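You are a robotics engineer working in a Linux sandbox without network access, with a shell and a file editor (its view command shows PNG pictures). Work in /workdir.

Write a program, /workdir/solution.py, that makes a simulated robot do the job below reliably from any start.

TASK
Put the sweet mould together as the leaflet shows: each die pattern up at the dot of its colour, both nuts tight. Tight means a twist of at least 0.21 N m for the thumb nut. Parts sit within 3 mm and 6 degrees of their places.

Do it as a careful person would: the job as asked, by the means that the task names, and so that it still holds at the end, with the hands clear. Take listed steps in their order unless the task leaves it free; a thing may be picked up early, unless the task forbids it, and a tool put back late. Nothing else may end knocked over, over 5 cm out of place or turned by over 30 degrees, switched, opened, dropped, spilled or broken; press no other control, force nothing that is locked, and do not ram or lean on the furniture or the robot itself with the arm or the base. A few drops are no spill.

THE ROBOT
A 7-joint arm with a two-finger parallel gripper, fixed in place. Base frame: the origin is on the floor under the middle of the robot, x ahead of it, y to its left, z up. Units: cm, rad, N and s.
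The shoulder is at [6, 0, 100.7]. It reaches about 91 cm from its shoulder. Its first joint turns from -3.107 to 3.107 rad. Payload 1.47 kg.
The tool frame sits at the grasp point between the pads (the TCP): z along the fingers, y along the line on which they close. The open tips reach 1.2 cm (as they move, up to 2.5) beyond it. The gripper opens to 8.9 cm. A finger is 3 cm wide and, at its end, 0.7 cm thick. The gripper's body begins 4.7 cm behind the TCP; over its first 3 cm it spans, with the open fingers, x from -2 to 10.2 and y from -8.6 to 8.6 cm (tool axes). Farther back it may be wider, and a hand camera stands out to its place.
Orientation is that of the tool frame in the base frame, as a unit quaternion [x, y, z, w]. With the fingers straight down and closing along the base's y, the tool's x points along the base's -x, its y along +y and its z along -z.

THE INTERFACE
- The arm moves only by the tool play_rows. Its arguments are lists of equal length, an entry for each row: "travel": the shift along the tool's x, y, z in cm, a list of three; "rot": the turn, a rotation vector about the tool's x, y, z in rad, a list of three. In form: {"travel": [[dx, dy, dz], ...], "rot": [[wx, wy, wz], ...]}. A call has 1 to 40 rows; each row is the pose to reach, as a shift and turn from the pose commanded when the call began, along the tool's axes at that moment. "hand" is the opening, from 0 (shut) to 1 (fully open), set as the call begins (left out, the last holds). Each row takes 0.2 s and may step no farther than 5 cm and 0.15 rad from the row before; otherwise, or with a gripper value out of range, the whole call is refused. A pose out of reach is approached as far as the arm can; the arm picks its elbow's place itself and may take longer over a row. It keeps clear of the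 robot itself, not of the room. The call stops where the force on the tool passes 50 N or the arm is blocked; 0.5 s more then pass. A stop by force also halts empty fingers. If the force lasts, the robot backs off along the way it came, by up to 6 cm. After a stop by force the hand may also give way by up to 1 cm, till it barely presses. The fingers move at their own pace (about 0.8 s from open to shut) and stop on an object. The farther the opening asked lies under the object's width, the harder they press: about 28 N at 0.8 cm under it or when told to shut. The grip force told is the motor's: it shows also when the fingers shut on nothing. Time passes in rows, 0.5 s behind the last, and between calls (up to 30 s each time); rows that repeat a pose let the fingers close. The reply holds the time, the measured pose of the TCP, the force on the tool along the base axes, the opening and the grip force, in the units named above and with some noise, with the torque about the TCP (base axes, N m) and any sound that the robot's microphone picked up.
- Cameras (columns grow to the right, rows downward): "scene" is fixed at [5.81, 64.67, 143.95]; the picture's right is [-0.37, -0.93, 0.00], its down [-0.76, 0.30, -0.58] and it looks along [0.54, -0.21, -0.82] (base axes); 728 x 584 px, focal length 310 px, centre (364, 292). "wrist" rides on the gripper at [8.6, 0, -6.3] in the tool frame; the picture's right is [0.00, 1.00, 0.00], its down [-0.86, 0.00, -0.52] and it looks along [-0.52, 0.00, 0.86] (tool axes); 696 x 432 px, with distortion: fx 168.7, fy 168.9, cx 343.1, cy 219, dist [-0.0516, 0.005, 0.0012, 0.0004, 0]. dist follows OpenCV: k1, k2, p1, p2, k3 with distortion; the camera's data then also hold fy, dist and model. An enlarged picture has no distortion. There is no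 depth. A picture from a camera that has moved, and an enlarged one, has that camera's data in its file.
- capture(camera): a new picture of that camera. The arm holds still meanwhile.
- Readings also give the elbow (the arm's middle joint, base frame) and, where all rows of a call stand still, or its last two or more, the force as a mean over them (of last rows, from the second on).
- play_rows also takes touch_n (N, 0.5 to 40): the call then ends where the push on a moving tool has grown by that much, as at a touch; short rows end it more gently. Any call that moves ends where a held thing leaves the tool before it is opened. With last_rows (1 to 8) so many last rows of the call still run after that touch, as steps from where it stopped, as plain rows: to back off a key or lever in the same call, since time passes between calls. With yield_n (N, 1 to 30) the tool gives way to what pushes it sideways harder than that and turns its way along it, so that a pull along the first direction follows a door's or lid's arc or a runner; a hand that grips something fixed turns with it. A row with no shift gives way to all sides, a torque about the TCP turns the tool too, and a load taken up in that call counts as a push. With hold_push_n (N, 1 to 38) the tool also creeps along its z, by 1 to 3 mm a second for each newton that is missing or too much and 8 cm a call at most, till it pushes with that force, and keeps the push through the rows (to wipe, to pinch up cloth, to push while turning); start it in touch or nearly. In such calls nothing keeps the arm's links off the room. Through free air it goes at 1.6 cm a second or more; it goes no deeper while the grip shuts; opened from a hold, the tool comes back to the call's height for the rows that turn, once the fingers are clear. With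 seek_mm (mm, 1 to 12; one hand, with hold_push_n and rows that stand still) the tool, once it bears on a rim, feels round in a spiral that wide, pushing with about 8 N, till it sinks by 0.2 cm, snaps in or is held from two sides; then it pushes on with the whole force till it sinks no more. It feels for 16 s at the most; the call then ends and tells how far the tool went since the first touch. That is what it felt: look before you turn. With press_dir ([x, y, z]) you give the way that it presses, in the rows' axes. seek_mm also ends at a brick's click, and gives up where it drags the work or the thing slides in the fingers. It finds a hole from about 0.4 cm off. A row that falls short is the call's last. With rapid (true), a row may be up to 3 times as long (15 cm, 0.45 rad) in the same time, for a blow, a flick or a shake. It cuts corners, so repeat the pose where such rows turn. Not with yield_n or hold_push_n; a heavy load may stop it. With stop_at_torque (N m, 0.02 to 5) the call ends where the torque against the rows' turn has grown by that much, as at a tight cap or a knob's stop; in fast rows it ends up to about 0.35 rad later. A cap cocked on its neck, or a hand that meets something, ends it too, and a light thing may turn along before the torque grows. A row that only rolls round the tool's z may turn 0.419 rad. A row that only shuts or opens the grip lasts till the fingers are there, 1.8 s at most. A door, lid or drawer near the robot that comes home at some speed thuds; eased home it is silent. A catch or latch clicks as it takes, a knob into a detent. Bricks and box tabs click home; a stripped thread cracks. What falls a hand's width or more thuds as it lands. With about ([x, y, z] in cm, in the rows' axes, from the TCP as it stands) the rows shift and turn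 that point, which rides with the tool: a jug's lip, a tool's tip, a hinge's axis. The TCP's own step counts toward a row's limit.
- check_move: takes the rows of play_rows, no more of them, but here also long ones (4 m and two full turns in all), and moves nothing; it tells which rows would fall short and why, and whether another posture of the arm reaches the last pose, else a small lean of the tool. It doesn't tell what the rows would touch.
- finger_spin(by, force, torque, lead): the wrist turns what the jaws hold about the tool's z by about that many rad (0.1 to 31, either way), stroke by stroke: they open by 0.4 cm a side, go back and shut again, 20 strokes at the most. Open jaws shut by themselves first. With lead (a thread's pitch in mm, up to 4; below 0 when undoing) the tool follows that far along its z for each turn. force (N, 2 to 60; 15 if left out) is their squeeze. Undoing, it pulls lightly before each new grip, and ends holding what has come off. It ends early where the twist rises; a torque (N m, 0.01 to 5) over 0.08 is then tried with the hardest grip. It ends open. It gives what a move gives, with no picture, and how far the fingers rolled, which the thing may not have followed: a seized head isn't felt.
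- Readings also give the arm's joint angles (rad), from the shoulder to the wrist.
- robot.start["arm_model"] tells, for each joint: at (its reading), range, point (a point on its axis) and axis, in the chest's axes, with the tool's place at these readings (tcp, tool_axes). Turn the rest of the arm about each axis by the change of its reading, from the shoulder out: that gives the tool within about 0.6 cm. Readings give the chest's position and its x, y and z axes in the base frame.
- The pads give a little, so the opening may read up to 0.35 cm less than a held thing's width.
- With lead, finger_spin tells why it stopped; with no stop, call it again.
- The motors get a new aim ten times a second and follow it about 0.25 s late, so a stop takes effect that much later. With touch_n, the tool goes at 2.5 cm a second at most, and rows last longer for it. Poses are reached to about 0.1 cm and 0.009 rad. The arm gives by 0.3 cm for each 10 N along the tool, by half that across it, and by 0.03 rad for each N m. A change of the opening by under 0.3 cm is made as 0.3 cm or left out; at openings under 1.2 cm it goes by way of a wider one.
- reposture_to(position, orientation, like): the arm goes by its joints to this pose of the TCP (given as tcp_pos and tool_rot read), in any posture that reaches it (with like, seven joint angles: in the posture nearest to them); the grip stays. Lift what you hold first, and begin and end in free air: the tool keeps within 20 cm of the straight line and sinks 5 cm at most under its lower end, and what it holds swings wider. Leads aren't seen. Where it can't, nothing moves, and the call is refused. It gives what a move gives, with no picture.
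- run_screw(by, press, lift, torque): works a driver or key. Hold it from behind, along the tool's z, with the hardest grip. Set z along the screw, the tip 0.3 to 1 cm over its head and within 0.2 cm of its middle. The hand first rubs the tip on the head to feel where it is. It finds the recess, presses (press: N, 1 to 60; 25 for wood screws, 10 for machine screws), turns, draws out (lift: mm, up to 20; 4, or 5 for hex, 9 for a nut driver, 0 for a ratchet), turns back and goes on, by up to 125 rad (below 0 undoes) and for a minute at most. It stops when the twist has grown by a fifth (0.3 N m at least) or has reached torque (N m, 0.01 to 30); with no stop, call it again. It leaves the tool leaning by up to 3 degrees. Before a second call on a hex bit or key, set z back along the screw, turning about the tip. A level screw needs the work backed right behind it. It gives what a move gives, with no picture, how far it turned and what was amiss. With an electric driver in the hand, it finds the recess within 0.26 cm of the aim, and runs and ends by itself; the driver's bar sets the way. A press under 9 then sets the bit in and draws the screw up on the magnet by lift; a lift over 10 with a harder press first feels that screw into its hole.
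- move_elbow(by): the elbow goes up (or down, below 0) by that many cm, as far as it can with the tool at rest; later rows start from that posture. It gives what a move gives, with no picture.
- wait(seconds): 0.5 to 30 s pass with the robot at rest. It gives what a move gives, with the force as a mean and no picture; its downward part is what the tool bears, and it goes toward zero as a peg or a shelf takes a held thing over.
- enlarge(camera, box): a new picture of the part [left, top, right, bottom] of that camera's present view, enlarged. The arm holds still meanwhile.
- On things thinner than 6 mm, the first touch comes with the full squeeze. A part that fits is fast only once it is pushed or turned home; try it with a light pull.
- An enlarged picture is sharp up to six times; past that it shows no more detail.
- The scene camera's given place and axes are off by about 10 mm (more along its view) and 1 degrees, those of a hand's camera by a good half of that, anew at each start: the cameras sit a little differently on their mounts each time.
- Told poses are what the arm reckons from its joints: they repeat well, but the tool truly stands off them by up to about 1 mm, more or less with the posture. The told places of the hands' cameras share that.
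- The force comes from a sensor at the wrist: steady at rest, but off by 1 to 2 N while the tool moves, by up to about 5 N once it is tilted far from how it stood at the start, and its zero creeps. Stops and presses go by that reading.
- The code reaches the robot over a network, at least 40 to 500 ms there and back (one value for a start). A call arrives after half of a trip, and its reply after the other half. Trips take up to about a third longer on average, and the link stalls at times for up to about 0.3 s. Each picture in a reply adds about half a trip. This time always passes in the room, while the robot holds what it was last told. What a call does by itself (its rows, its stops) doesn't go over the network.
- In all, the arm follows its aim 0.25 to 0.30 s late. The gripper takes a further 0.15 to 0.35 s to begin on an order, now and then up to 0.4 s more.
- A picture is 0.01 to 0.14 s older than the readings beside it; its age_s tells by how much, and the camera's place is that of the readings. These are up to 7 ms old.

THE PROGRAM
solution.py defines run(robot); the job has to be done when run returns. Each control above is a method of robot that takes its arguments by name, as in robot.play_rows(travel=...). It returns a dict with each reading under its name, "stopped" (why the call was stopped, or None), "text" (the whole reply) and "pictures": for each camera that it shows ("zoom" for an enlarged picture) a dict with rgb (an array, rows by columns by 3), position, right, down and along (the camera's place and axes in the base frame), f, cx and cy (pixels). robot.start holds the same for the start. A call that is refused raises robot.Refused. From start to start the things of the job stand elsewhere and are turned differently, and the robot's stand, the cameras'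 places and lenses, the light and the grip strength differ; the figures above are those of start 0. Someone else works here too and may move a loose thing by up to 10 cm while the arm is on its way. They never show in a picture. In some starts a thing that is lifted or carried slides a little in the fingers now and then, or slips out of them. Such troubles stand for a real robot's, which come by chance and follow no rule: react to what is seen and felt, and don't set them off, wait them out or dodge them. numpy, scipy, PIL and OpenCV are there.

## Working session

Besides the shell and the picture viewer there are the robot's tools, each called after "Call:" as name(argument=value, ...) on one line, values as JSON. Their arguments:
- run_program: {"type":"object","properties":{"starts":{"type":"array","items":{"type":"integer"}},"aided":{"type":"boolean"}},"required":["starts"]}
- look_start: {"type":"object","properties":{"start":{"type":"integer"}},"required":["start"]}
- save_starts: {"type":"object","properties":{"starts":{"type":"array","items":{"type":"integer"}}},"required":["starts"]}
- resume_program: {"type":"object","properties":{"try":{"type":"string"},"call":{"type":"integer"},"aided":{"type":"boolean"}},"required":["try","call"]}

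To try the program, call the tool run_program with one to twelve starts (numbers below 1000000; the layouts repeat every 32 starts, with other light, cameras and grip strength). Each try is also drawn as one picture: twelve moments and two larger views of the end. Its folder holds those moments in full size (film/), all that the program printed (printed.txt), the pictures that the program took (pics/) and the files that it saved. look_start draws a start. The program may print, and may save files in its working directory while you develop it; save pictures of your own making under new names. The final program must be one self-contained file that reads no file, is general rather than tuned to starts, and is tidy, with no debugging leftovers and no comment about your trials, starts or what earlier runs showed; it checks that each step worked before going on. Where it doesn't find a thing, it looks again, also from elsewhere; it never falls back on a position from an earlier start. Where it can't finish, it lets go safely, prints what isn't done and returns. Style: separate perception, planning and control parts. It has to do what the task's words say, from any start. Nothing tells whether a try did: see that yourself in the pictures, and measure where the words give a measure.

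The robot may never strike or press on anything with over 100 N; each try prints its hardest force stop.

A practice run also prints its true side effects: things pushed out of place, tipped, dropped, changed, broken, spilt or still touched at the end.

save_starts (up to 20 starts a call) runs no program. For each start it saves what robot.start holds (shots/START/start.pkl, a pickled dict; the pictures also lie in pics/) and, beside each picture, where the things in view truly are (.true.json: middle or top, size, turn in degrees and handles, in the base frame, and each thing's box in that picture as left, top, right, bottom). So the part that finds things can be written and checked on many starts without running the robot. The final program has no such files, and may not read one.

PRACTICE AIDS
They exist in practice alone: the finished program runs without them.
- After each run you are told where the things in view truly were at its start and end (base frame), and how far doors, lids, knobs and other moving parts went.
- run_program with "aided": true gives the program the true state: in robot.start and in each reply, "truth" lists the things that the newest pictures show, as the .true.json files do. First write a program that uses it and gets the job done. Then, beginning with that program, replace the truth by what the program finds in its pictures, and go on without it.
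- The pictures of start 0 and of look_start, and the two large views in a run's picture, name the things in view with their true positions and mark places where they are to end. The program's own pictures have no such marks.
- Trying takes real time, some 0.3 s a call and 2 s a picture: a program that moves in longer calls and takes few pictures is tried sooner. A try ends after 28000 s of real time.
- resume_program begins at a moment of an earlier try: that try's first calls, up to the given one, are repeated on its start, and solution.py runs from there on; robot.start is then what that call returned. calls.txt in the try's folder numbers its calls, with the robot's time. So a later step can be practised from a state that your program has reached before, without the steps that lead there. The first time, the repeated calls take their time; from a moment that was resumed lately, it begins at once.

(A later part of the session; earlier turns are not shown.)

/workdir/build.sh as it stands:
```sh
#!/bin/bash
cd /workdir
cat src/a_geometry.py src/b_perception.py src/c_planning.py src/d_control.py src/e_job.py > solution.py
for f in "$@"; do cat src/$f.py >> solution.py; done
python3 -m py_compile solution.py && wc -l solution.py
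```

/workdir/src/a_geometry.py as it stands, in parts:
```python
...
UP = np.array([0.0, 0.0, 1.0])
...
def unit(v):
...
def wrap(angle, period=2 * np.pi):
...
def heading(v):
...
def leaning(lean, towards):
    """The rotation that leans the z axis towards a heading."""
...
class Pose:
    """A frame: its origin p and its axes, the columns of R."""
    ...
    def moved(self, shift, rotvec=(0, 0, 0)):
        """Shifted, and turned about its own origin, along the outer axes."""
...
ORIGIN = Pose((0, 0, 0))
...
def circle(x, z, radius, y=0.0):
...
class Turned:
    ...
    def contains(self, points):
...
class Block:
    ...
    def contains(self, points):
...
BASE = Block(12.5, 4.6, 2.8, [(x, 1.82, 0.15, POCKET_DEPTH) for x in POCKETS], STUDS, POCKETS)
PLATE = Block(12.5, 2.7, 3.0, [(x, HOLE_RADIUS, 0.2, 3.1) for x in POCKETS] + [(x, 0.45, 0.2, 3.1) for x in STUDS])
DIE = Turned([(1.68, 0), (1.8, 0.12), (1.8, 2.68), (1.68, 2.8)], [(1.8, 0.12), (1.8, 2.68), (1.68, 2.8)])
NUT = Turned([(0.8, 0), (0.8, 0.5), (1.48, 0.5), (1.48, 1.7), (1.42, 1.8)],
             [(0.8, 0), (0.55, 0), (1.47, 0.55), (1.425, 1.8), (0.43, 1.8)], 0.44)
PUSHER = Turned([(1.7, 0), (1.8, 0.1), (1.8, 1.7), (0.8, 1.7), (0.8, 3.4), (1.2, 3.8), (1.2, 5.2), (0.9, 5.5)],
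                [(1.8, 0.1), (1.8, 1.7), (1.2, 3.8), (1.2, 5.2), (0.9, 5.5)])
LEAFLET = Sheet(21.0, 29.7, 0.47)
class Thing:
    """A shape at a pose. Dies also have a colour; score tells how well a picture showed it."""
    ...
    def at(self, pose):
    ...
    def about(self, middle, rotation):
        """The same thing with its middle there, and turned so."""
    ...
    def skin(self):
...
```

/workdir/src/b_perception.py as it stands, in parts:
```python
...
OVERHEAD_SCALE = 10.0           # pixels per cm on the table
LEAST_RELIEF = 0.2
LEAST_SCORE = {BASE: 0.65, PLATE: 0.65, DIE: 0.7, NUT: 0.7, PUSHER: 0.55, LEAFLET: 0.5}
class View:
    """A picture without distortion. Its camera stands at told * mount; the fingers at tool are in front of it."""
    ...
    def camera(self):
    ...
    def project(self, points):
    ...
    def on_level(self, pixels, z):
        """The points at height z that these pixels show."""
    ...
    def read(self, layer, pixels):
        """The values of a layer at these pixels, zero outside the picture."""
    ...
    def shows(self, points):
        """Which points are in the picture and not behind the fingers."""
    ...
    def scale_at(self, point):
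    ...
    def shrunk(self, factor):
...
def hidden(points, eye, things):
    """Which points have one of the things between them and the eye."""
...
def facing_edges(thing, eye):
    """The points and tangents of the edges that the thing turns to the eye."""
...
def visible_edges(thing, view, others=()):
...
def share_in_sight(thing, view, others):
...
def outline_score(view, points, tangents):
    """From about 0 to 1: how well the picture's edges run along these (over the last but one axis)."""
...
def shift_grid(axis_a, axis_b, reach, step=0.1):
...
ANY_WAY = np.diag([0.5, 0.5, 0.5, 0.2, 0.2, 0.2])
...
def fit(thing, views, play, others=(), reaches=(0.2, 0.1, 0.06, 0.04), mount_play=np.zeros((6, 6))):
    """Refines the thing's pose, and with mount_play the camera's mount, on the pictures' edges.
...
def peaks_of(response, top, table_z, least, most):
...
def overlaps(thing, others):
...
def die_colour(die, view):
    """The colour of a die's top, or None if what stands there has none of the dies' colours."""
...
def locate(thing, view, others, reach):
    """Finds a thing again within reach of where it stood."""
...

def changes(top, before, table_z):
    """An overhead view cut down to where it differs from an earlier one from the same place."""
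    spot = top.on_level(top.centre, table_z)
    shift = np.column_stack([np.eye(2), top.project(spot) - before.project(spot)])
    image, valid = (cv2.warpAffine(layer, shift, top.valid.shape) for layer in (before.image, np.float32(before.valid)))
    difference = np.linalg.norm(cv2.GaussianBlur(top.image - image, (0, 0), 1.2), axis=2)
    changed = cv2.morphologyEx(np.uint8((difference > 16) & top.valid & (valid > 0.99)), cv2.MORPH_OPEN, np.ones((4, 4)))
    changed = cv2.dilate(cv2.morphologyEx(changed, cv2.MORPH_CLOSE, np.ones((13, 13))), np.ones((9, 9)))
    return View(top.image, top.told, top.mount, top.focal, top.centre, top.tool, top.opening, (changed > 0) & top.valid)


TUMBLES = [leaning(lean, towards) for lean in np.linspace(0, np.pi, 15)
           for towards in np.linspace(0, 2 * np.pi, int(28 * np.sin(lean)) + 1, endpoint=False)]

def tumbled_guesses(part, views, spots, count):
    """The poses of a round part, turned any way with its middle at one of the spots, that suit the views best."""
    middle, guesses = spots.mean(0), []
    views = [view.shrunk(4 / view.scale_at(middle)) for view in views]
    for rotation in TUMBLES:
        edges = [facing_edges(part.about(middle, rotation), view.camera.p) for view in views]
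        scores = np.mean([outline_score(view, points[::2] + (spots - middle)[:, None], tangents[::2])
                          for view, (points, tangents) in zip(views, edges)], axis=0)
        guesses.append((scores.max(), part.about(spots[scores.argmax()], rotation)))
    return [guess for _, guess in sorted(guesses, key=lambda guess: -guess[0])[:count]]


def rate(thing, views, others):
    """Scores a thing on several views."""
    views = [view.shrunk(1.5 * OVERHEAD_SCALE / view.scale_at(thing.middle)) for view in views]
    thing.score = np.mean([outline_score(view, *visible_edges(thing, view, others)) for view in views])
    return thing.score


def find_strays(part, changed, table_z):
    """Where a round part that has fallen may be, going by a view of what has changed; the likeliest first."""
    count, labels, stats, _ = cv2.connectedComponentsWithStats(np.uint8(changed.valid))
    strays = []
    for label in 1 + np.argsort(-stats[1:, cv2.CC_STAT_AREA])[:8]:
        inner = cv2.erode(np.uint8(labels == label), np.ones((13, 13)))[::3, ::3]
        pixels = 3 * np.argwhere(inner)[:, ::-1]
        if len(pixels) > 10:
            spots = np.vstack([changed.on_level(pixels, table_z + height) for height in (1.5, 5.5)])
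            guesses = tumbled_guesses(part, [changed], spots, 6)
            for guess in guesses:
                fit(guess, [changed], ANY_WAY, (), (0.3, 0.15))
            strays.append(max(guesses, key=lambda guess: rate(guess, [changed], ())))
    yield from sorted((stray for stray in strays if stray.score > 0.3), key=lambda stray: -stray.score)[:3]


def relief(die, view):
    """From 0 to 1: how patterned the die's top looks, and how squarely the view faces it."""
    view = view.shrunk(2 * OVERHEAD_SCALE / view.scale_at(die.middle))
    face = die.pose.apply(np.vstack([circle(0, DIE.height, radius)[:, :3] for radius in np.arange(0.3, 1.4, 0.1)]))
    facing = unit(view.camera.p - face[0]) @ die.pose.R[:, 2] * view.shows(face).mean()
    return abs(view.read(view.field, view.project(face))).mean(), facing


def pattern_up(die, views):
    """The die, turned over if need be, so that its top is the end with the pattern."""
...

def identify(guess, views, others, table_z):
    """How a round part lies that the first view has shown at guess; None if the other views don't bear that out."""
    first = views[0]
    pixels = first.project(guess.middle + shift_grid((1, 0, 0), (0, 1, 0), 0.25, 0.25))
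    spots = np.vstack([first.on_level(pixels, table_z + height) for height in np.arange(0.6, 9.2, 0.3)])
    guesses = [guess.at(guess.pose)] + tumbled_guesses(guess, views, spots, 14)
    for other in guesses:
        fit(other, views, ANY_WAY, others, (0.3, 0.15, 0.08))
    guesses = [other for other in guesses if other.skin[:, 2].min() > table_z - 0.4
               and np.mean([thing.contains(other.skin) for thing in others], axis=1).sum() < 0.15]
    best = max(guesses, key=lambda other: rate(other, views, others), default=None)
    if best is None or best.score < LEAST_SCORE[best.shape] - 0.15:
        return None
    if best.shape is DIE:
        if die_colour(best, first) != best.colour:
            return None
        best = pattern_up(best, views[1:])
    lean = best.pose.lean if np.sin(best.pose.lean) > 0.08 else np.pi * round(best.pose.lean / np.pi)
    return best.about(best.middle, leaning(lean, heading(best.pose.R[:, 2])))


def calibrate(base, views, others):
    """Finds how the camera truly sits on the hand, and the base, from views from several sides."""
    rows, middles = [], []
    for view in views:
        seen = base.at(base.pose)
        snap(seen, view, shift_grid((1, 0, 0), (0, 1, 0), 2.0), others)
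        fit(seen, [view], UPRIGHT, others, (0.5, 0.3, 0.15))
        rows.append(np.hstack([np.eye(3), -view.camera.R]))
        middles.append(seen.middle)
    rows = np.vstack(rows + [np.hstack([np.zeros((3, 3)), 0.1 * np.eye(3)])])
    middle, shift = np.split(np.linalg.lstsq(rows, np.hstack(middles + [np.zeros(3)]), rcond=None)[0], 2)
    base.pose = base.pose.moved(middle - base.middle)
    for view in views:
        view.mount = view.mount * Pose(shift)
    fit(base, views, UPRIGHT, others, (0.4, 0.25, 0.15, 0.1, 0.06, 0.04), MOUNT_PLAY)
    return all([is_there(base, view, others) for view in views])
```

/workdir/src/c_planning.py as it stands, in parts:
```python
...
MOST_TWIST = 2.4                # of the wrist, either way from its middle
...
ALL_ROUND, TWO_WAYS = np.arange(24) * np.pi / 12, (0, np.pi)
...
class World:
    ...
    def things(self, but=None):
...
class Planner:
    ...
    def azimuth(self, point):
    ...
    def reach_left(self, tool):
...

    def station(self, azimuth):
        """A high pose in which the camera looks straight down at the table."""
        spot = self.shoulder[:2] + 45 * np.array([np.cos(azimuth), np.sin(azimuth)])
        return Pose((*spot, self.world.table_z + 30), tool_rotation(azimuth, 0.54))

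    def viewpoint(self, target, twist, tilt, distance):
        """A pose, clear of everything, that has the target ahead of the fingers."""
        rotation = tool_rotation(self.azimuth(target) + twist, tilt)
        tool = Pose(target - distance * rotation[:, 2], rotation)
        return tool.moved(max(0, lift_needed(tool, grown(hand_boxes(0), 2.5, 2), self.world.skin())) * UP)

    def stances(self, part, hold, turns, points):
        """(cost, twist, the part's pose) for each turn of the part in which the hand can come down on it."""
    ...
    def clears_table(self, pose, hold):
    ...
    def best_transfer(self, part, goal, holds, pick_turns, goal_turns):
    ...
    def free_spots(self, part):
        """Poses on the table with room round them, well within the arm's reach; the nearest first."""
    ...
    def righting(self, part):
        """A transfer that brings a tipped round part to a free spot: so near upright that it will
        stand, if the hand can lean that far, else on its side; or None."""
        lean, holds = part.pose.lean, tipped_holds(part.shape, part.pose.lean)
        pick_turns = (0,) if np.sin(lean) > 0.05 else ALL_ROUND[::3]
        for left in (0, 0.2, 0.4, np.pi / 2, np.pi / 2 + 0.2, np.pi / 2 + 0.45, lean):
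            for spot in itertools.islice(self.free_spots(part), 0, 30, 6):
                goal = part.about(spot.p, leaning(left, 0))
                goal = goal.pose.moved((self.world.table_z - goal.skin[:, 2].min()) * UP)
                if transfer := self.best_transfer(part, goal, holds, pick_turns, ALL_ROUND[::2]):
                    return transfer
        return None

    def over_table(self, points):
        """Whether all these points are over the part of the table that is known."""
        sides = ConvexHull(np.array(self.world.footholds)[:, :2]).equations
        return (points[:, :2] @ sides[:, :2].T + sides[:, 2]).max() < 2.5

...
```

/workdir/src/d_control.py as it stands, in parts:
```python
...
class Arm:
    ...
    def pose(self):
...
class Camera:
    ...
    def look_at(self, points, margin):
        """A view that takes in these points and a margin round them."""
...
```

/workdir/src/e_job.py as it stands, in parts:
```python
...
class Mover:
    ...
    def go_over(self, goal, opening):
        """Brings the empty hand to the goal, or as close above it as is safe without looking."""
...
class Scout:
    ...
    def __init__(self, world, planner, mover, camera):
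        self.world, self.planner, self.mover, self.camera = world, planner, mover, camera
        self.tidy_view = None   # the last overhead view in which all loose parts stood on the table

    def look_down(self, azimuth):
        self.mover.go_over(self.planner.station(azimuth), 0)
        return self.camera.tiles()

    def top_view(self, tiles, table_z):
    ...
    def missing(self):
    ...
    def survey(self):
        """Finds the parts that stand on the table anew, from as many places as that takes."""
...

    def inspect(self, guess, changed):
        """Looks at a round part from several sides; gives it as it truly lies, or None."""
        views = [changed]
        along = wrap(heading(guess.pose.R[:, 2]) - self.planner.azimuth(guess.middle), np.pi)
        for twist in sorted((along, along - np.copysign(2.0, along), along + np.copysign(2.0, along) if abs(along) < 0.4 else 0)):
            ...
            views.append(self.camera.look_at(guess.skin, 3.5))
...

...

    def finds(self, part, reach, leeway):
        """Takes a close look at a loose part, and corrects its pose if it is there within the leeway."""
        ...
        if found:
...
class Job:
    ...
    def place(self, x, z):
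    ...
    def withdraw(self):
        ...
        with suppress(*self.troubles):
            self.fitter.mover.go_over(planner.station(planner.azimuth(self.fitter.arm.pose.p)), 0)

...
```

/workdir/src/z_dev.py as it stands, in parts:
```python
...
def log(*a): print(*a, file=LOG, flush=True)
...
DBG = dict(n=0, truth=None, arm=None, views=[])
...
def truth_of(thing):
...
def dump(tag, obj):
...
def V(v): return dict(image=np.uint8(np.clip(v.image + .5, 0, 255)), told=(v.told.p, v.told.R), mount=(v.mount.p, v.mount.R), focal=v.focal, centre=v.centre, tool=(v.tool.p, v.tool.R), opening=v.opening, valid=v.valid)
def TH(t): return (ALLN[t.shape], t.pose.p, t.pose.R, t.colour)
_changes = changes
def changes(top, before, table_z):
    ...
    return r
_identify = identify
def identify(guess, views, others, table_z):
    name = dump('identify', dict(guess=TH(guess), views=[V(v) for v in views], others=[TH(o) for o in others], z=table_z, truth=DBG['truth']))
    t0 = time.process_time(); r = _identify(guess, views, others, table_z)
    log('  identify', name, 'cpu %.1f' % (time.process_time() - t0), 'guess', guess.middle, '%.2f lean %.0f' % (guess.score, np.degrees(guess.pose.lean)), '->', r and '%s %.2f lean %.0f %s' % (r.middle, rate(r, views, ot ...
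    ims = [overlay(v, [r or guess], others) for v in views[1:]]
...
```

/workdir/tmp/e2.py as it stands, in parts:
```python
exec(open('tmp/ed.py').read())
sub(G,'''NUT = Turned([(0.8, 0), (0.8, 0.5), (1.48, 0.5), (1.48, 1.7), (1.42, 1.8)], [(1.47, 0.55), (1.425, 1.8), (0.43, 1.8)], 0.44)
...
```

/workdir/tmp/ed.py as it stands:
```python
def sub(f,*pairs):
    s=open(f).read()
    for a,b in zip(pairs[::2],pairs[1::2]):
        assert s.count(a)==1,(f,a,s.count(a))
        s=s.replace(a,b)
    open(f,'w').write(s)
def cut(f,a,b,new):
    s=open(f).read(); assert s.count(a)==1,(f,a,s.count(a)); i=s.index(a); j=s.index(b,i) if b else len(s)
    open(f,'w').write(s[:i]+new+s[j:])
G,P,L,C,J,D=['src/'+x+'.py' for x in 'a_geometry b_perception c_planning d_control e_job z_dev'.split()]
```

View /workdir/tmp/m.jpg

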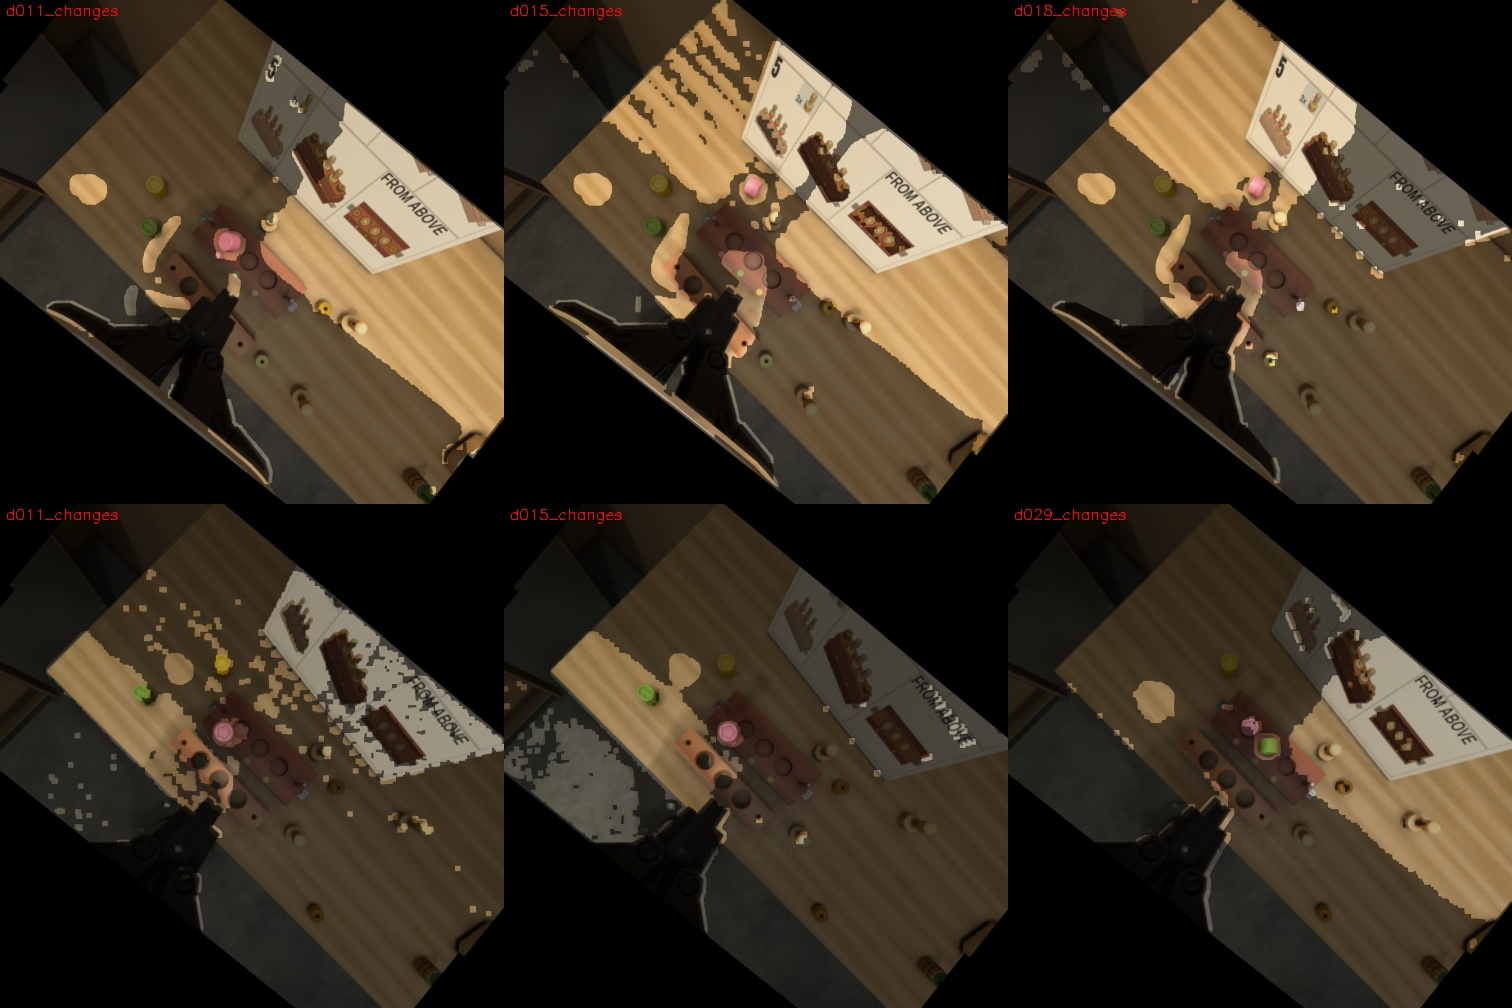

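View /workdir/tmp/m2.jpg

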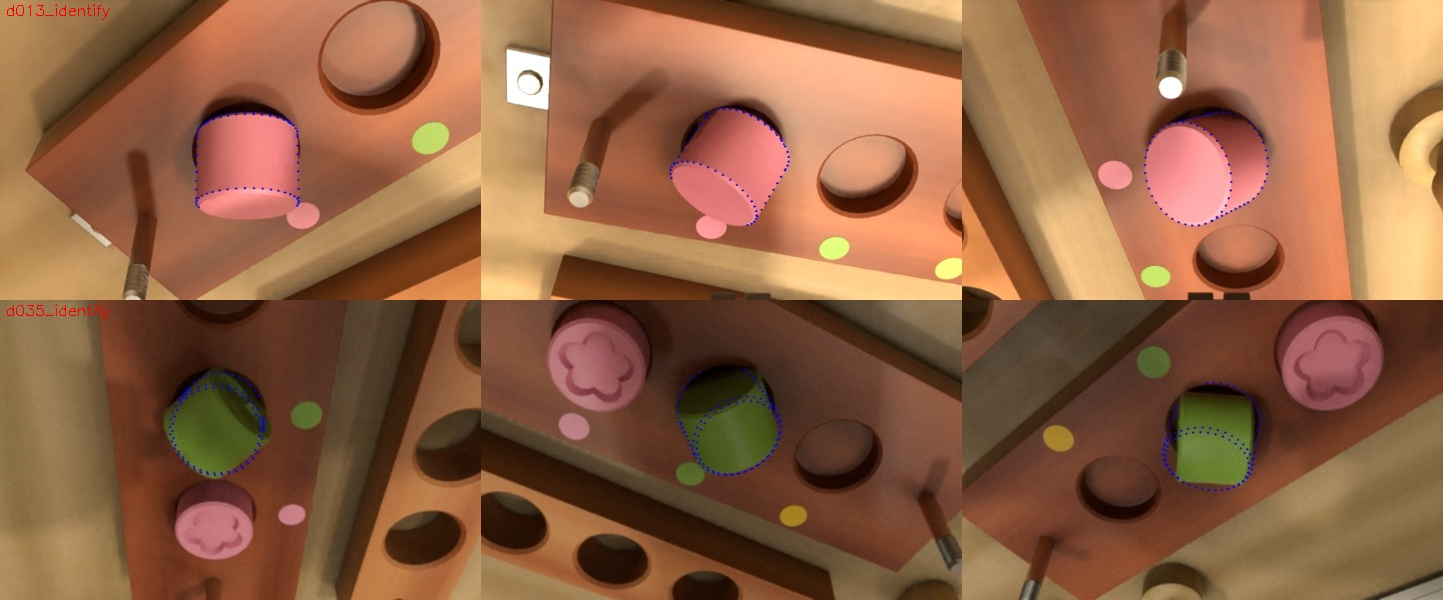

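```bash
cd /workdir; cat > tmp/ol.py <<'E'
import pickle,glob,sys,time
exec(open('/workdir/src/a_geometry.py').read()); exec(open('/workdir/src/b_perception.py').read()); exec(open('/workdir/src/c_planning.py').read())
np.set_printoptions(precision=2,suppress=True,linewidth=200)
SH={'die':DIE,'plate':PLATE,'thumb nut':NUT,'pusher':PUSHER,'base':BASE,'leaflet':LEAFLET}; NM={v:k for k,v in SH.items()}
def mkV(d):
    v=View(d['image'],Pose(*d['told']),Pose(*d['mount']),d['focal'],d['centre'],Pose(*d['tool']),d['opening'],d['valid']); v.image=d['image'].astype(np.float32); return v
def mkT(t): return Thing(SH[t[0]],Pose(t[1],t[2]),t[3])
def overlay(view, things, others=()):
    im = np.clip(view.image[:, :, ::-1] * 1.2, 0, 255).astype(np.uint8); im[~view.valid]//=2
    for t in things:
        for u in view.project(visible_edges(t, view, others)[0]):
            if np.abs(u).max() < 5000: cv2.circle(im, (int(round(u[0] * 8)), int(round(u[1] * 8))), 8, (255, 0, 0), -1, cv2.LINE_AA, 3)
    return im
def tr(thing,truth):
    T=[t for t in truth if NM[thing.shape].split()[-1] in t['name']]
    t=min(T,key=lambda t:np.linalg.norm(thing.middle-t['centre'])); return thing.middle-t['centre'],t['tilt']
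E
cat > tmp/ch.py <<'E'
exec(open('tmp/ol.py').read())
fs=['runs/019_start33/d011','runs/019_start33/d015','runs/019_start13/d011','runs/019_start13/d029']
rows=[]
for f in fs:
    d=pickle.load(open(f+'_changes.pkl','rb')); top,before=mkV(d['top']),mkV(d['before'])
    spot = top.on_level(top.centre, d['z'])
    shift = np.column_stack([np.eye(2), top.project(spot) - before.project(spot)])
    image = cv2.warpAffine(before.image, shift, top.valid.shape)
    print(shift[:,2], top.camera.p-before.camera.p)
    r=np.log(cv2.GaussianBlur(top.image,(0,0),1.2)+15)-np.log(cv2.GaussianBlur(image,(0,0),1.2)+15)
    lum=r.mean(2); chroma=np.linalg.norm(r-lum[...,None],axis=2)
    hp=abs(lum-cv2.GaussianBlur(lum,(0,0),5))
    c=(slice(250,850),slice(150,950))
    rows.append(np.hstack([cv2.resize(np.uint8(np.clip(x[c],0,255)),None,fx=.6,fy=.6,interpolation=cv2.INTER_AREA) for x in (top.image.mean(2),chroma*1500,hp*1500)]))
cv2.imwrite('tmp/m.jpg',np.vstack(rows))
E
python3 tmp/ch.py
```

```text
[-0.27  0.86] [0.03 0.08 0.05]
[-0.14 -0.87] [ 0.01 -0.08  0.04]
[0.34 0.77] [-0.03  0.07 -0.09]
[-0.27  0.63] [0.03 0.06 0.04]
```

View /workdir/tmp/m.jpg

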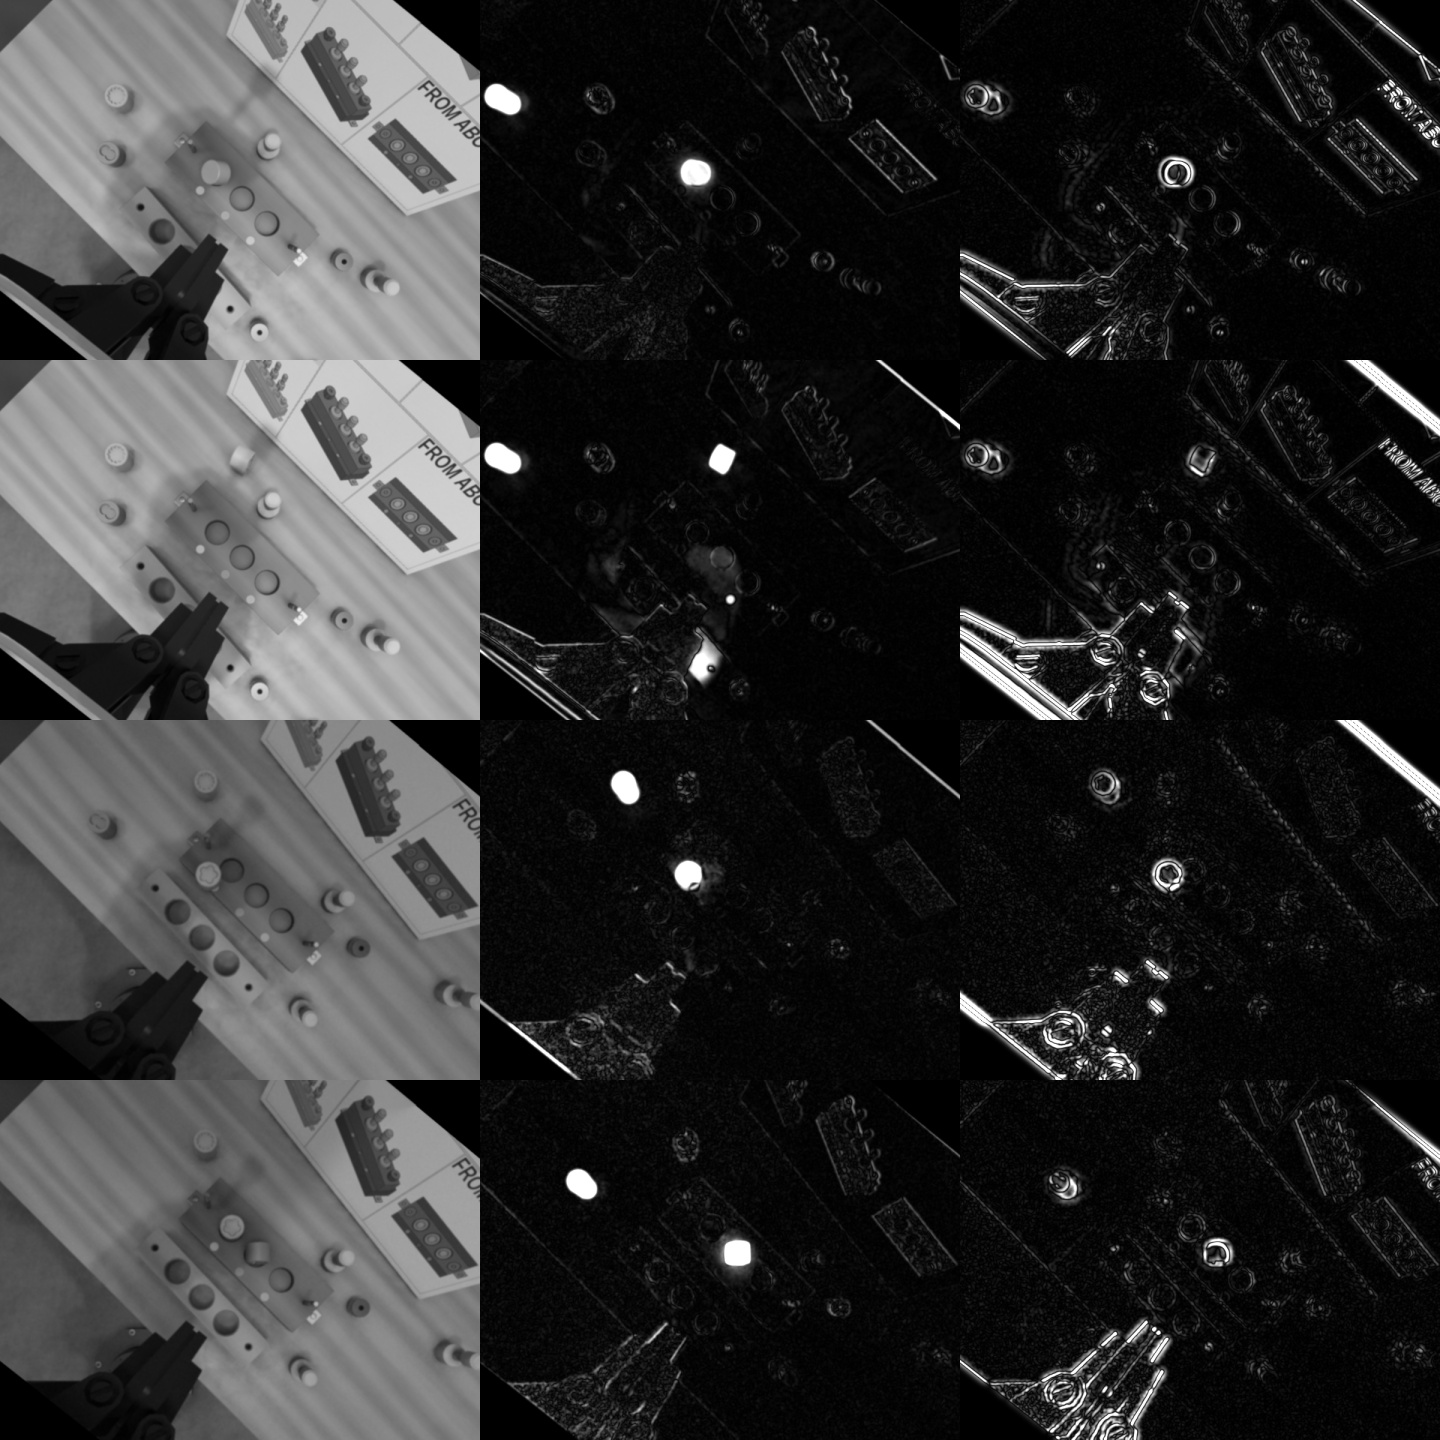

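```bash
cd /workdir; cat > tmp/e3.py <<'E'
exec(open('tmp/ed.py').read())
cut(P,'def changes(','TUMBLES =','''def changed_spots(top, before, table_z):
    """The points of the table round which an overhead view differs most from an earlier one from the same place."""
    spot = top.on_level(top.centre, table_z)
    shift = np.column_stack([np.eye(2), top.project(spot) - before.project(spot)])
    image, valid = (cv2.warpAffine(layer, shift, top.valid.shape) for layer in (before.image, np.float32(before.valid)))
    ratio = np.log(cv2.GaussianBlur(top.image, (0, 0), 1.2) + 15) - np.log(cv2.GaussianBlur(image, (0, 0), 1.2) + 15)
    light = ratio.mean(2)
    difference = np.linalg.norm(ratio - light[..., None], axis=2) + abs(light - cv2.GaussianBlur(light, (0, 0), 6))
    grid = np.mgrid[:len(valid):5, :len(valid):5].T
    clear = top.shows(top.on_level(grid.reshape(-1, 2), table_z)).reshape(grid.shape[:2])
    clear = cv2.erode(cv2.resize(np.float32(clear), valid.shape) * valid, np.ones((25, 25))) > 0.99
    return peaks_of(cv2.GaussianBlur(np.clip(difference - 0.05, 0, 0.12) * clear, (0, 0), 12), top, table_z, 0.006, 20)


def without(view, things):
    """The view with the edges of known things blanked out."""
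    valid = np.uint8(view.valid)
    for thing in things:
        points, tangents = visible_edges(thing, view, [other for other in things if other is not thing])
        strokes = np.int32(np.rint(view.project(points[:, None] + [[-0.25], [0.25]] * tangents[:, None])))
        cv2.polylines(valid, list(strokes), False, 0, max(1, round(0.16 * view.scale_at(thing.middle))))
    return View(view.image, view.told, view.mount, view.focal, view.centre, view.tool, view.opening, valid > 0)


''')
cut(P,'def tumbled_guesses(','def relief(','''def tumbled_guesses(part, views, spots, count):
    """Distinct poses of a round part, turned any way with its middle at one of the spots, that suit the views best."""
    middle, matches, guesses = spots.mean(0), [], []
    views = [view.shrunk(5 / view.scale_at(middle)) for view in views]
    for rotation in TUMBLES:
        if part.shape is not DIE or rotation[2, 2] > -0.01:     # a die's outline is the same either way up
            edges = [facing_edges(part.about(middle, rotation), view.camera.p) for view in views]
            scores = np.mean([outline_score(view, points[::2] + (spots - middle)[:, None], tangents[::2])
                              for view, (points, tangents) in zip(views, edges)], axis=0)
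            matches.append((scores.max(), part.about(spots[scores.argmax()], rotation)))
    for _, guess in sorted(matches, key=lambda match: -match[0]):
        if all(guess.pose.R[:, 2] @ other.pose.R[:, 2] < 0.94 for other in guesses):
            guesses.append(guess)
    return guesses[:count]


def best_fit(guesses, views, others, table_z):
    """Of these guesses, each refined, the one that the views bear out best; it may not be inside anything."""
    views = [view.shrunk(1.5 * OVERHEAD_SCALE / view.scale_at(guesses[0].middle)) for view in views]
    for guess in guesses:
        fit(guess, views, ANY_WAY, others, (0.3, 0.15, 0.08))
        guess.score = np.mean([outline_score(view, *visible_edges(guess, view, others)) for view in views])
        guess.score *= np.mean([share_in_sight(guess, view, others) for view in views]) ** 0.25
        if len(views) > 1:
            guess.score -= max(0, table_z - 0.2 - guess.skin[:, 2].min()) + sum(thing.contains(guess.skin).mean() for thing in others)
    return max(guesses, key=lambda guess: guess.score)


def find_stray(part, view, spot, table_z):
    """The likeliest pose of a round part that an overhead view shows near a spot of the table."""
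    pixels = view.project(spot + shift_grid((1, 0, 0), (0, 1, 0), 2.0, 0.2))
    spots = np.vstack([view.on_level(pixels, table_z + height) for height in (1.5, 5.5)])
    return best_fit(tumbled_guesses(part, [view], spots, 6), [view], (), table_z)


''')
cut(P,'def identify(','def calibrate','''def identify(guess, views, others, table_z):
    """How a round part lies that the first view has shown at guess; None if the other views don't bear that out."""
    blanked = [without(view, others) for view in views]
    pixels = views[0].project(guess.middle + shift_grid((1, 0, 0), (0, 1, 0), 0.6, 0.2))
    spots = np.vstack([views[0].on_level(pixels, table_z + height) for height in np.arange(0.7, 9.2, 0.3)])
    best = best_fit([guess.at(guess.pose)] + tumbled_guesses(guess, blanked, spots, 10), blanked, others, table_z)
    if best.score < LEAST_SCORE[best.shape] - 0.15:
        return None
    if best.shape is DIE:
        if best.colour not in [die_colour(best, view) for view in views]:
            return None
        best = pattern_up(best, views[1:])
    lean = best.pose.lean if np.sin(best.pose.lean) > 0.08 else np.pi * round(best.pose.lean / np.pi)
    return best.about(best.middle, leaning(lean, heading(best.pose.R[:, 2])))


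''')
sub(P,"LEAST_RELIEF = 0.2","LEAST_RELIEF = 0.22")
sub(L,'''        tool = Pose(target - distance * rotation[:, 2], rotation)
''','''        tool = Pose(target - distance * rotation[:, 2], rotation)
        while self.reach_left(tool) < 2:
            tool = tool.moved(unit(self.shoulder - tool.p) * (1, 1, 0))
''','"""A pose, clear of everything, that has the target ahead of the fingers."""','"""A pose, clear of everything and within reach, that has the target ahead of the fingers."""')
E
python3 tmp/e3.py; cat > tmp/id.py <<'E'
exec(open('tmp/ol.py').read())
ims=[]
_bf=best_fit
def best_fit(g,v,o,z):
    r=_bf(g,v,o,z); print('    ',' '.join('%.2f@%.0f'%(x.score,np.degrees(x.pose.lean)) for x in g)); return r
for f in sys.argv[1:]:
    d=pickle.load(open(f,'rb')); views=[mkV(v) for v in d['views']]; g=mkT(d['guess']); o=[mkT(t) for t in d['others']]
    views[0].valid=views[0].image.sum(2)>0
    t0=time.time(); r=identify(g,views,o,d['z'])
    print(f[5:],'%.1fs'%(time.time()-t0),g.colour or NM[g.shape],r and ('lean %.0f'%np.degrees(r.pose.lean),tr(r,d['truth'])))
    ii=[overlay(without(v,o),[r or g],o) for v in views[1:]]
    ims.append(np.hstack([cv2.resize(i,(330,220)) for i in ii]))
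cv2.imwrite('tmp/m.jpg',np.vstack(ims[:6]))
E
python3 tmp/id.py runs/019_start13/d0{35,31,12,19,36}_identify.pkl runs/019_start33/d0{13,17,30,31}_identify.pkl
cat > tmp/ch.py <<'E'
exec(open('tmp/ol.py').read())
for f in sys.argv[1:]:
    d=pickle.load(open(f,'rb')); top,before=mkV(d['top']),mkV(d['before'])
    t0=time.time(); sp=changed_spots(top,before,d['z']); print(f,'%.1f'%(time.time()-t0),len(sp))
    for s in sp[:6]:
        g=find_stray(Thing(DIE,ORIGIN),top,s,d['z']); print('  ',s,g.middle,'%.2f lean %.0f'%(g.score,np.degrees(g.pose.lean)),tr(g,d['truth']),'%.1f'%(time.time()-t0))
E
python3 tmp/ch.py runs/019_start33/d01[15]_changes.pkl runs/019_start13/d0{11,29}_changes.pkl
```

```text
     0.30@163 0.40@19 0.66@89 0.67@92 0.32@24 0.34@8 0.45@21 0.39@37 0.43@25 0.40@31 0.40@33
019_start13/d035_identify.pkl 6.5s green ('lean 88', (array([ 0.07,  0.11, -0.01]), 89))
     0.25@164 0.38@12 0.69@89 0.70@92 0.49@13 0.45@24 0.46@27 0.43@26 0.37@38 0.44@36 0.25@52
019_start13/d031_identify.pkl 5.9s green ('lean 88', (array([0.05, 0.12, 0.06]), 89))
     0.51@12 0.89@0 0.59@17 0.66@12 0.63@13 0.44@18 0.70@10 0.51@21 0.30@78 0.41@33 0.07@94
019_start13/d012_identify.pkl 6.4s pink ('lean 0', (array([0.03, 0.12, 0.08]), 0))
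     0.62@0 0.52@7 0.38@11 0.39@10 -1.80@167 -1.63@167 -0.44@152 -0.05@157 -1.18@128 -0.57@24 -1.57@143
019_start13/d019_identify.pkl 13.9s pusher ('lean 0', (array([0.06, 0.12, 0.01]), 0))
     0.87@1 0.87@1 0.86@1 0.87@0 0.40@176 0.45@166 0.43@176 -0.04@151 0.86@1 0.68@16 0.64@19
019_start13/d036_identify.pkl 11.7s thumb nut ('lean 0', (array([0.03, 0.07, 0.02]), 0))
     0.13@143 0.74@38 -0.14@35 0.11@34 0.36@39 0.75@39 0.26@94 0.29@84 -0.26@8 -0.06@53 -0.50@28
019_start33/d013_identify.pkl 6.4s pink ('lean 141', (array([0.03, 0.1 , 0.01]), 142))
     0.18@3 -0.34@10 -1.10@12 -0.58@18 -1.16@25 -0.71@12 -0.80@11 -1.62@27 -1.31@26 -1.06@98 0.01@60
019_start33/d017_identify.pkl 5.9s pink None
     0.02@171 -0.62@17 -0.71@14 -1.09@26 -1.02@18 -0.85@11 -0.86@24 -1.35@33 -1.19@21 -0.97@32 -0.85@11
019_start33/d030_identify.pkl 6.7s pink None
     0.37@163 -0.65@28 -0.88@23 -0.30@0 -0.94@26 -0.68@24 -0.95@78 -0.72@24 -0.49@31 -0.11@37 -1.03@48
019_start33/d031_identify.pkl 6.1s pink None
runs/019_start33/d011_changes.pkl 0.3 20
   [34.45 45.4  73.97] [34.61 44.75 77.38] 0.85 lean 34 (array([ 0.01,  0.15, -0.32]), 142) 1.3
   [ 2.35 57.6  73.97] [ 6.18 53.35 79.83] 0.15 lean 75 (array([-11.62,   5.45,   4.43]), 0) 2.2
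   [77.25 51.9  73.97] [75.89 50.42 74.88] 0.41 lean 12 (array([41.29,  5.82, -2.82]), 142) 3.0
   [71.15 58.4  73.97] [64.22 55.33 79.93] 0.42 lean 52 (array([29.62, 10.73,  2.23]), 142) 3.9
   [83.55 -1.1  73.97] [78.57  2.35 79.6 ] 0.34 lean 63 (array([ 43.97, -42.25,   1.9 ]), 142) 4.8
   [81.15 48.   73.97] [76.73 44.74 79.35] 0.46 lean 76 (array([42.13,  0.14,  1.65]), 142) 5.6
runs/019_start33/d015_changes.pkl 0.2 17
   [ 2.33 57.62 73.97] [ 6.11 53.31 79.74] 0.17 lean 74 (array([-11.69,   5.41,   4.34]), 0) 1.2
   [38.73 57.32 73.97] [38.64 56.86 75.11] 0.59 lean 21 (array([-0.06,  0.36, -0.69]), 90) 2.1
   [79.73 49.82 73.97] [76.84 48.71 75.57] 0.34 lean 82 (array([38.14, -7.79, -0.23]), 90) 2.9
   [71.63 57.62 73.97] [69.5  56.42 75.25] 0.40 lean 10 (array([30.8 , -0.08, -0.55]), 90) 3.8
   [77.13 52.22 73.97] [75.69 50.28 75.06] 0.42 lean 15 (array([36.99, -6.22, -0.74]), 90) 4.7
   [73.03 56.42 73.97] [72.44 56.74 75.72] 0.41 lean 94 (array([33.74,  0.24, -0.08]), 90) 5.5
runs/019_start13/d011_changes.pkl 0.2 6
   [34.48 48.39 74.06] [34.79 46.94 78.74] 0.90 lean 9 (array([-0.11,  0.04,  0.54]), 0) 1.2
   [24.18 62.99 74.06] [25.6  63.95 75.58] 0.17 lean 77 (array([-8.7 ,  1.85,  0.18]), 0) 2.0
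   [-6.52 58.99 74.06] [-2.97 58.18 75.44] 0.53 lean 91 (array([-20.57,   2.38,   0.04]), 0) 2.8
   [ 3.28 89.79 74.06] [ 6.64 81.35 79.37] 0.38 lean 93 (array([-10.96,  25.55,   3.97]), 0) 3.7
   [84.08 51.09 74.06] [81.86 49.64 75.11] 0.41 lean 10 (array([46.96,  2.74, -3.09]), 0) 4.5
   [-10.72  61.29  74.06] [-11.35  60.83  74.75] 0.61 lean 91 (array([-28.95,   5.03,  -0.65]), 0) 5.4
runs/019_start13/d029_changes.pkl 0.2 11
   [42.81 45.3  74.06] [41.91 43.99 79.9 ] 0.77 lean 17 (array([-0.29, -0.31,  2.1 ]), 89) 1.2
   [16.81 56.7  74.06] [21.19 55.6  79.62] 0.15 lean 90 (array([-13.11,  -6.5 ,   4.22]), 0) 2.0
   [83.71 51.2  74.06] [81.74 49.89 75.34] 0.42 lean 59 (array([39.54,  5.59, -2.46]), 89) 2.9
   [ 1.71 88.2  74.06] [ 5.05 82.99 79.61] 0.47 lean 89 (array([-29.25,  20.89,   4.21]), 0) 3.7
   [87.31 46.7  74.06] [85.   47.17 75.44] 0.42 lean 40 (array([42.8 ,  2.87, -2.36]), 89) 4.7
   [78.01 57.6  74.06] [76.09 58.25 75.34] 0.46 lean 40 (array([33.89, 13.95, -2.46]), 89) 5.7
```

```bash
cd /workdir; cat > tmp/e4.py <<'E'
exec(open('tmp/ed.py').read())
cut(J,'    def inspect(','    def finds(','''    def inspect(self, guess, top):
        """Looks at a round part from several sides; gives it as it truly lies, or None."""
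        along = wrap(heading(guess.pose.R[:, 2]) - self.planner.azimuth(guess.middle), np.pi)
        views, twists = [top], along + np.pi / 2 * np.arange(-2, 3)
        for twist in twists[abs(twists) < MOST_TWIST]:
            self.mover.go_over(self.planner.viewpoint(guess.middle, twist, -0.15, 13), 0)
            views.append(self.camera.look_at(guess.skin, 3.5))
        return identify(guess, views, self.world.things(), self.world.table_z)

    def guesses_for(self, kind, top, spots):
        """Where a round part may lie, going by the spots at which the table has changed."""
        world = self.world
        for spot in spots:
            guess = find_stray(Thing(kind[0], ORIGIN, kind[1]), without(top, world.things()), spot, world.table_z)
            if guess.score > 0.4:
                yield guess

    def find_fallen(self, top):
        """Finds out how the round parts lie that have moved since the table was last in order."""
        world, (before, places) = self.world, self.in_order
        moved = [part for part in world.loose
                 if part.shape is not PLATE and np.linalg.norm(places - part.middle, axis=1).min() > 0.5]
        world.loose = [part for part in world.loose if part not in moved]
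        world.loose += [part for guess in moved if (part := self.inspect(guess, top))]
        spots = changed_spots(top, before, world.table_z)
        spots = spots[np.linalg.norm(spots - world.base.middle, axis=1) < 45]
        if world.leaflet:
            spots = spots[~hidden(spots, top.camera.p, [world.leaflet])]
        for kind in self.missing():
            guesses = self.guesses_for(kind, top, spots[:5]) if kind[0] is not PLATE else ()
            found = itertools.chain((self.inspect(guess, top) for guess in guesses), moved)
            if part := next((part for part in found if part and part.kind == kind and not overlaps(part, world.loose)), None):
                world.loose.append(part)

    def refresh(self):
        """Checks from above that the loose parts are where they were, and looks for them again if not."""
        world = self.world
        top = self.top_view(self.look_down(self.planner.azimuth(world.base.middle), 36), world.table_z)
        if self.missing() or not all(locate(part.at(part.pose), top, world.things(but=part), 0.4) for part in world.loose
                                     if share_in_sight(part, top, world.things(but=part)) > 0.6):
            self.survey()
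            if self.in_order:
                self.find_fallen(top)
        if not self.missing() and all(abs(part.pose.p[2] - world.table_z) < 0.3 for part in world.loose):
            self.in_order = top, np.array([part.middle for part in world.loose])

''')
sub(J,"        self.tidy_view = None   # the last overhead view in which all loose parts stood on the table\n","        self.in_order = None    # an overhead view and the loose parts' places, when they last all stood on the table\n",
"    def look_down(self, azimuth):\n        self.mover.go_over(self.planner.station(azimuth), 0)","    def look_down(self, azimuth, radius=45):\n        self.mover.go_over(self.planner.station(azimuth, radius), 0)",
"planner.station(planner.azimuth(self.fitter.arm.pose.p))","planner.station(planner.azimuth(self.fitter.arm.pose.p), 40)")
sub(L,"def station(self, azimuth):","def station(self, azimuth, radius):","+ 45 * np.array","+ radius * np.array")
cut(L,"        for left in (0, 0.2","    def over_table","""        holds = [hold for hold in holds if self.clears_table(part.pose, hold)]
        spots = list(itertools.islice(self.free_spots(part), 0, 30, 6))
        for left, spot in itertools.product((0, 0.2, 0.4, np.pi / 2, np.pi / 2 + 0.2, np.pi / 2 + 0.45, lean), spots):
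            goal = part.about(spot.p, leaning(left, 0))
            goal = goal.pose.moved((self.world.table_z - goal.skin[:, 2].min()) * UP)
            if transfer := self.best_transfer(part, goal, holds, pick_turns, ALL_ROUND[::2]):
                return transfer
        return None

""")
cut(D,"_changes = changes","_identify = identify","""_changed = changed_spots
def changed_spots(top, before, table_z):
    r = _changed(top, before, table_z); name = dump('changes', dict(top=V(top), before=V(before), z=table_z, truth=DBG['truth']))
    im = np.uint8(top.image[:, :, ::-1]).copy()
    for k, u in enumerate(top.project(r)): cv2.putText(im, str(k), (int(u[0]), int(u[1])), 0, .7, (255, 0, 0), 2)
    cv2.imwrite(name + '.jpg', im); log('  changes', name, *np.round(r[:5, :2], 1))
    return r
_fs = find_stray
def find_stray(*a):
    r = _fs(*a); log('   stray', r.middle, '%.2f' % r.score); return r
""")
sub(D,"rate(r, views, others)","DBG['score']","_identify = identify\n","_bf = best_fit\ndef best_fit(*a):\n    r = _bf(*a); DBG['score'] = r.score; return r\n_identify = identify\n","or 'NO ' + truth_of(guess)","or 'NO %.2f ' % DBG['score'] + truth_of(guess)")
E
python3 tmp/e4.py; ./build.sh z_dev z_drop; cat > tmp/dr.sh <<'E'
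#!/bin/bash
for d in /workdir/runs/$1_start*; do echo == $(basename $d) $(tail -1 $d/log.txt); grep -E "DROP|identify d|righting cpu|^(install|screw_down) MISHAP|SHORT|Error" $d/log.txt | sed -E 's/identify (d[0-9]+)_identify cpu [0-9.]+ guess \[[^]]*\]/\1/; s/-> \[[^]]*\]/->/; s/the arm was stopped: stopped in row [0-9]+: //; s/; the commanded.*//; s/ +/ /g' | cut -c1-${2:-140}; done
E
chmod +x tmp/dr.sh
```

```text
1730 solution.py
```

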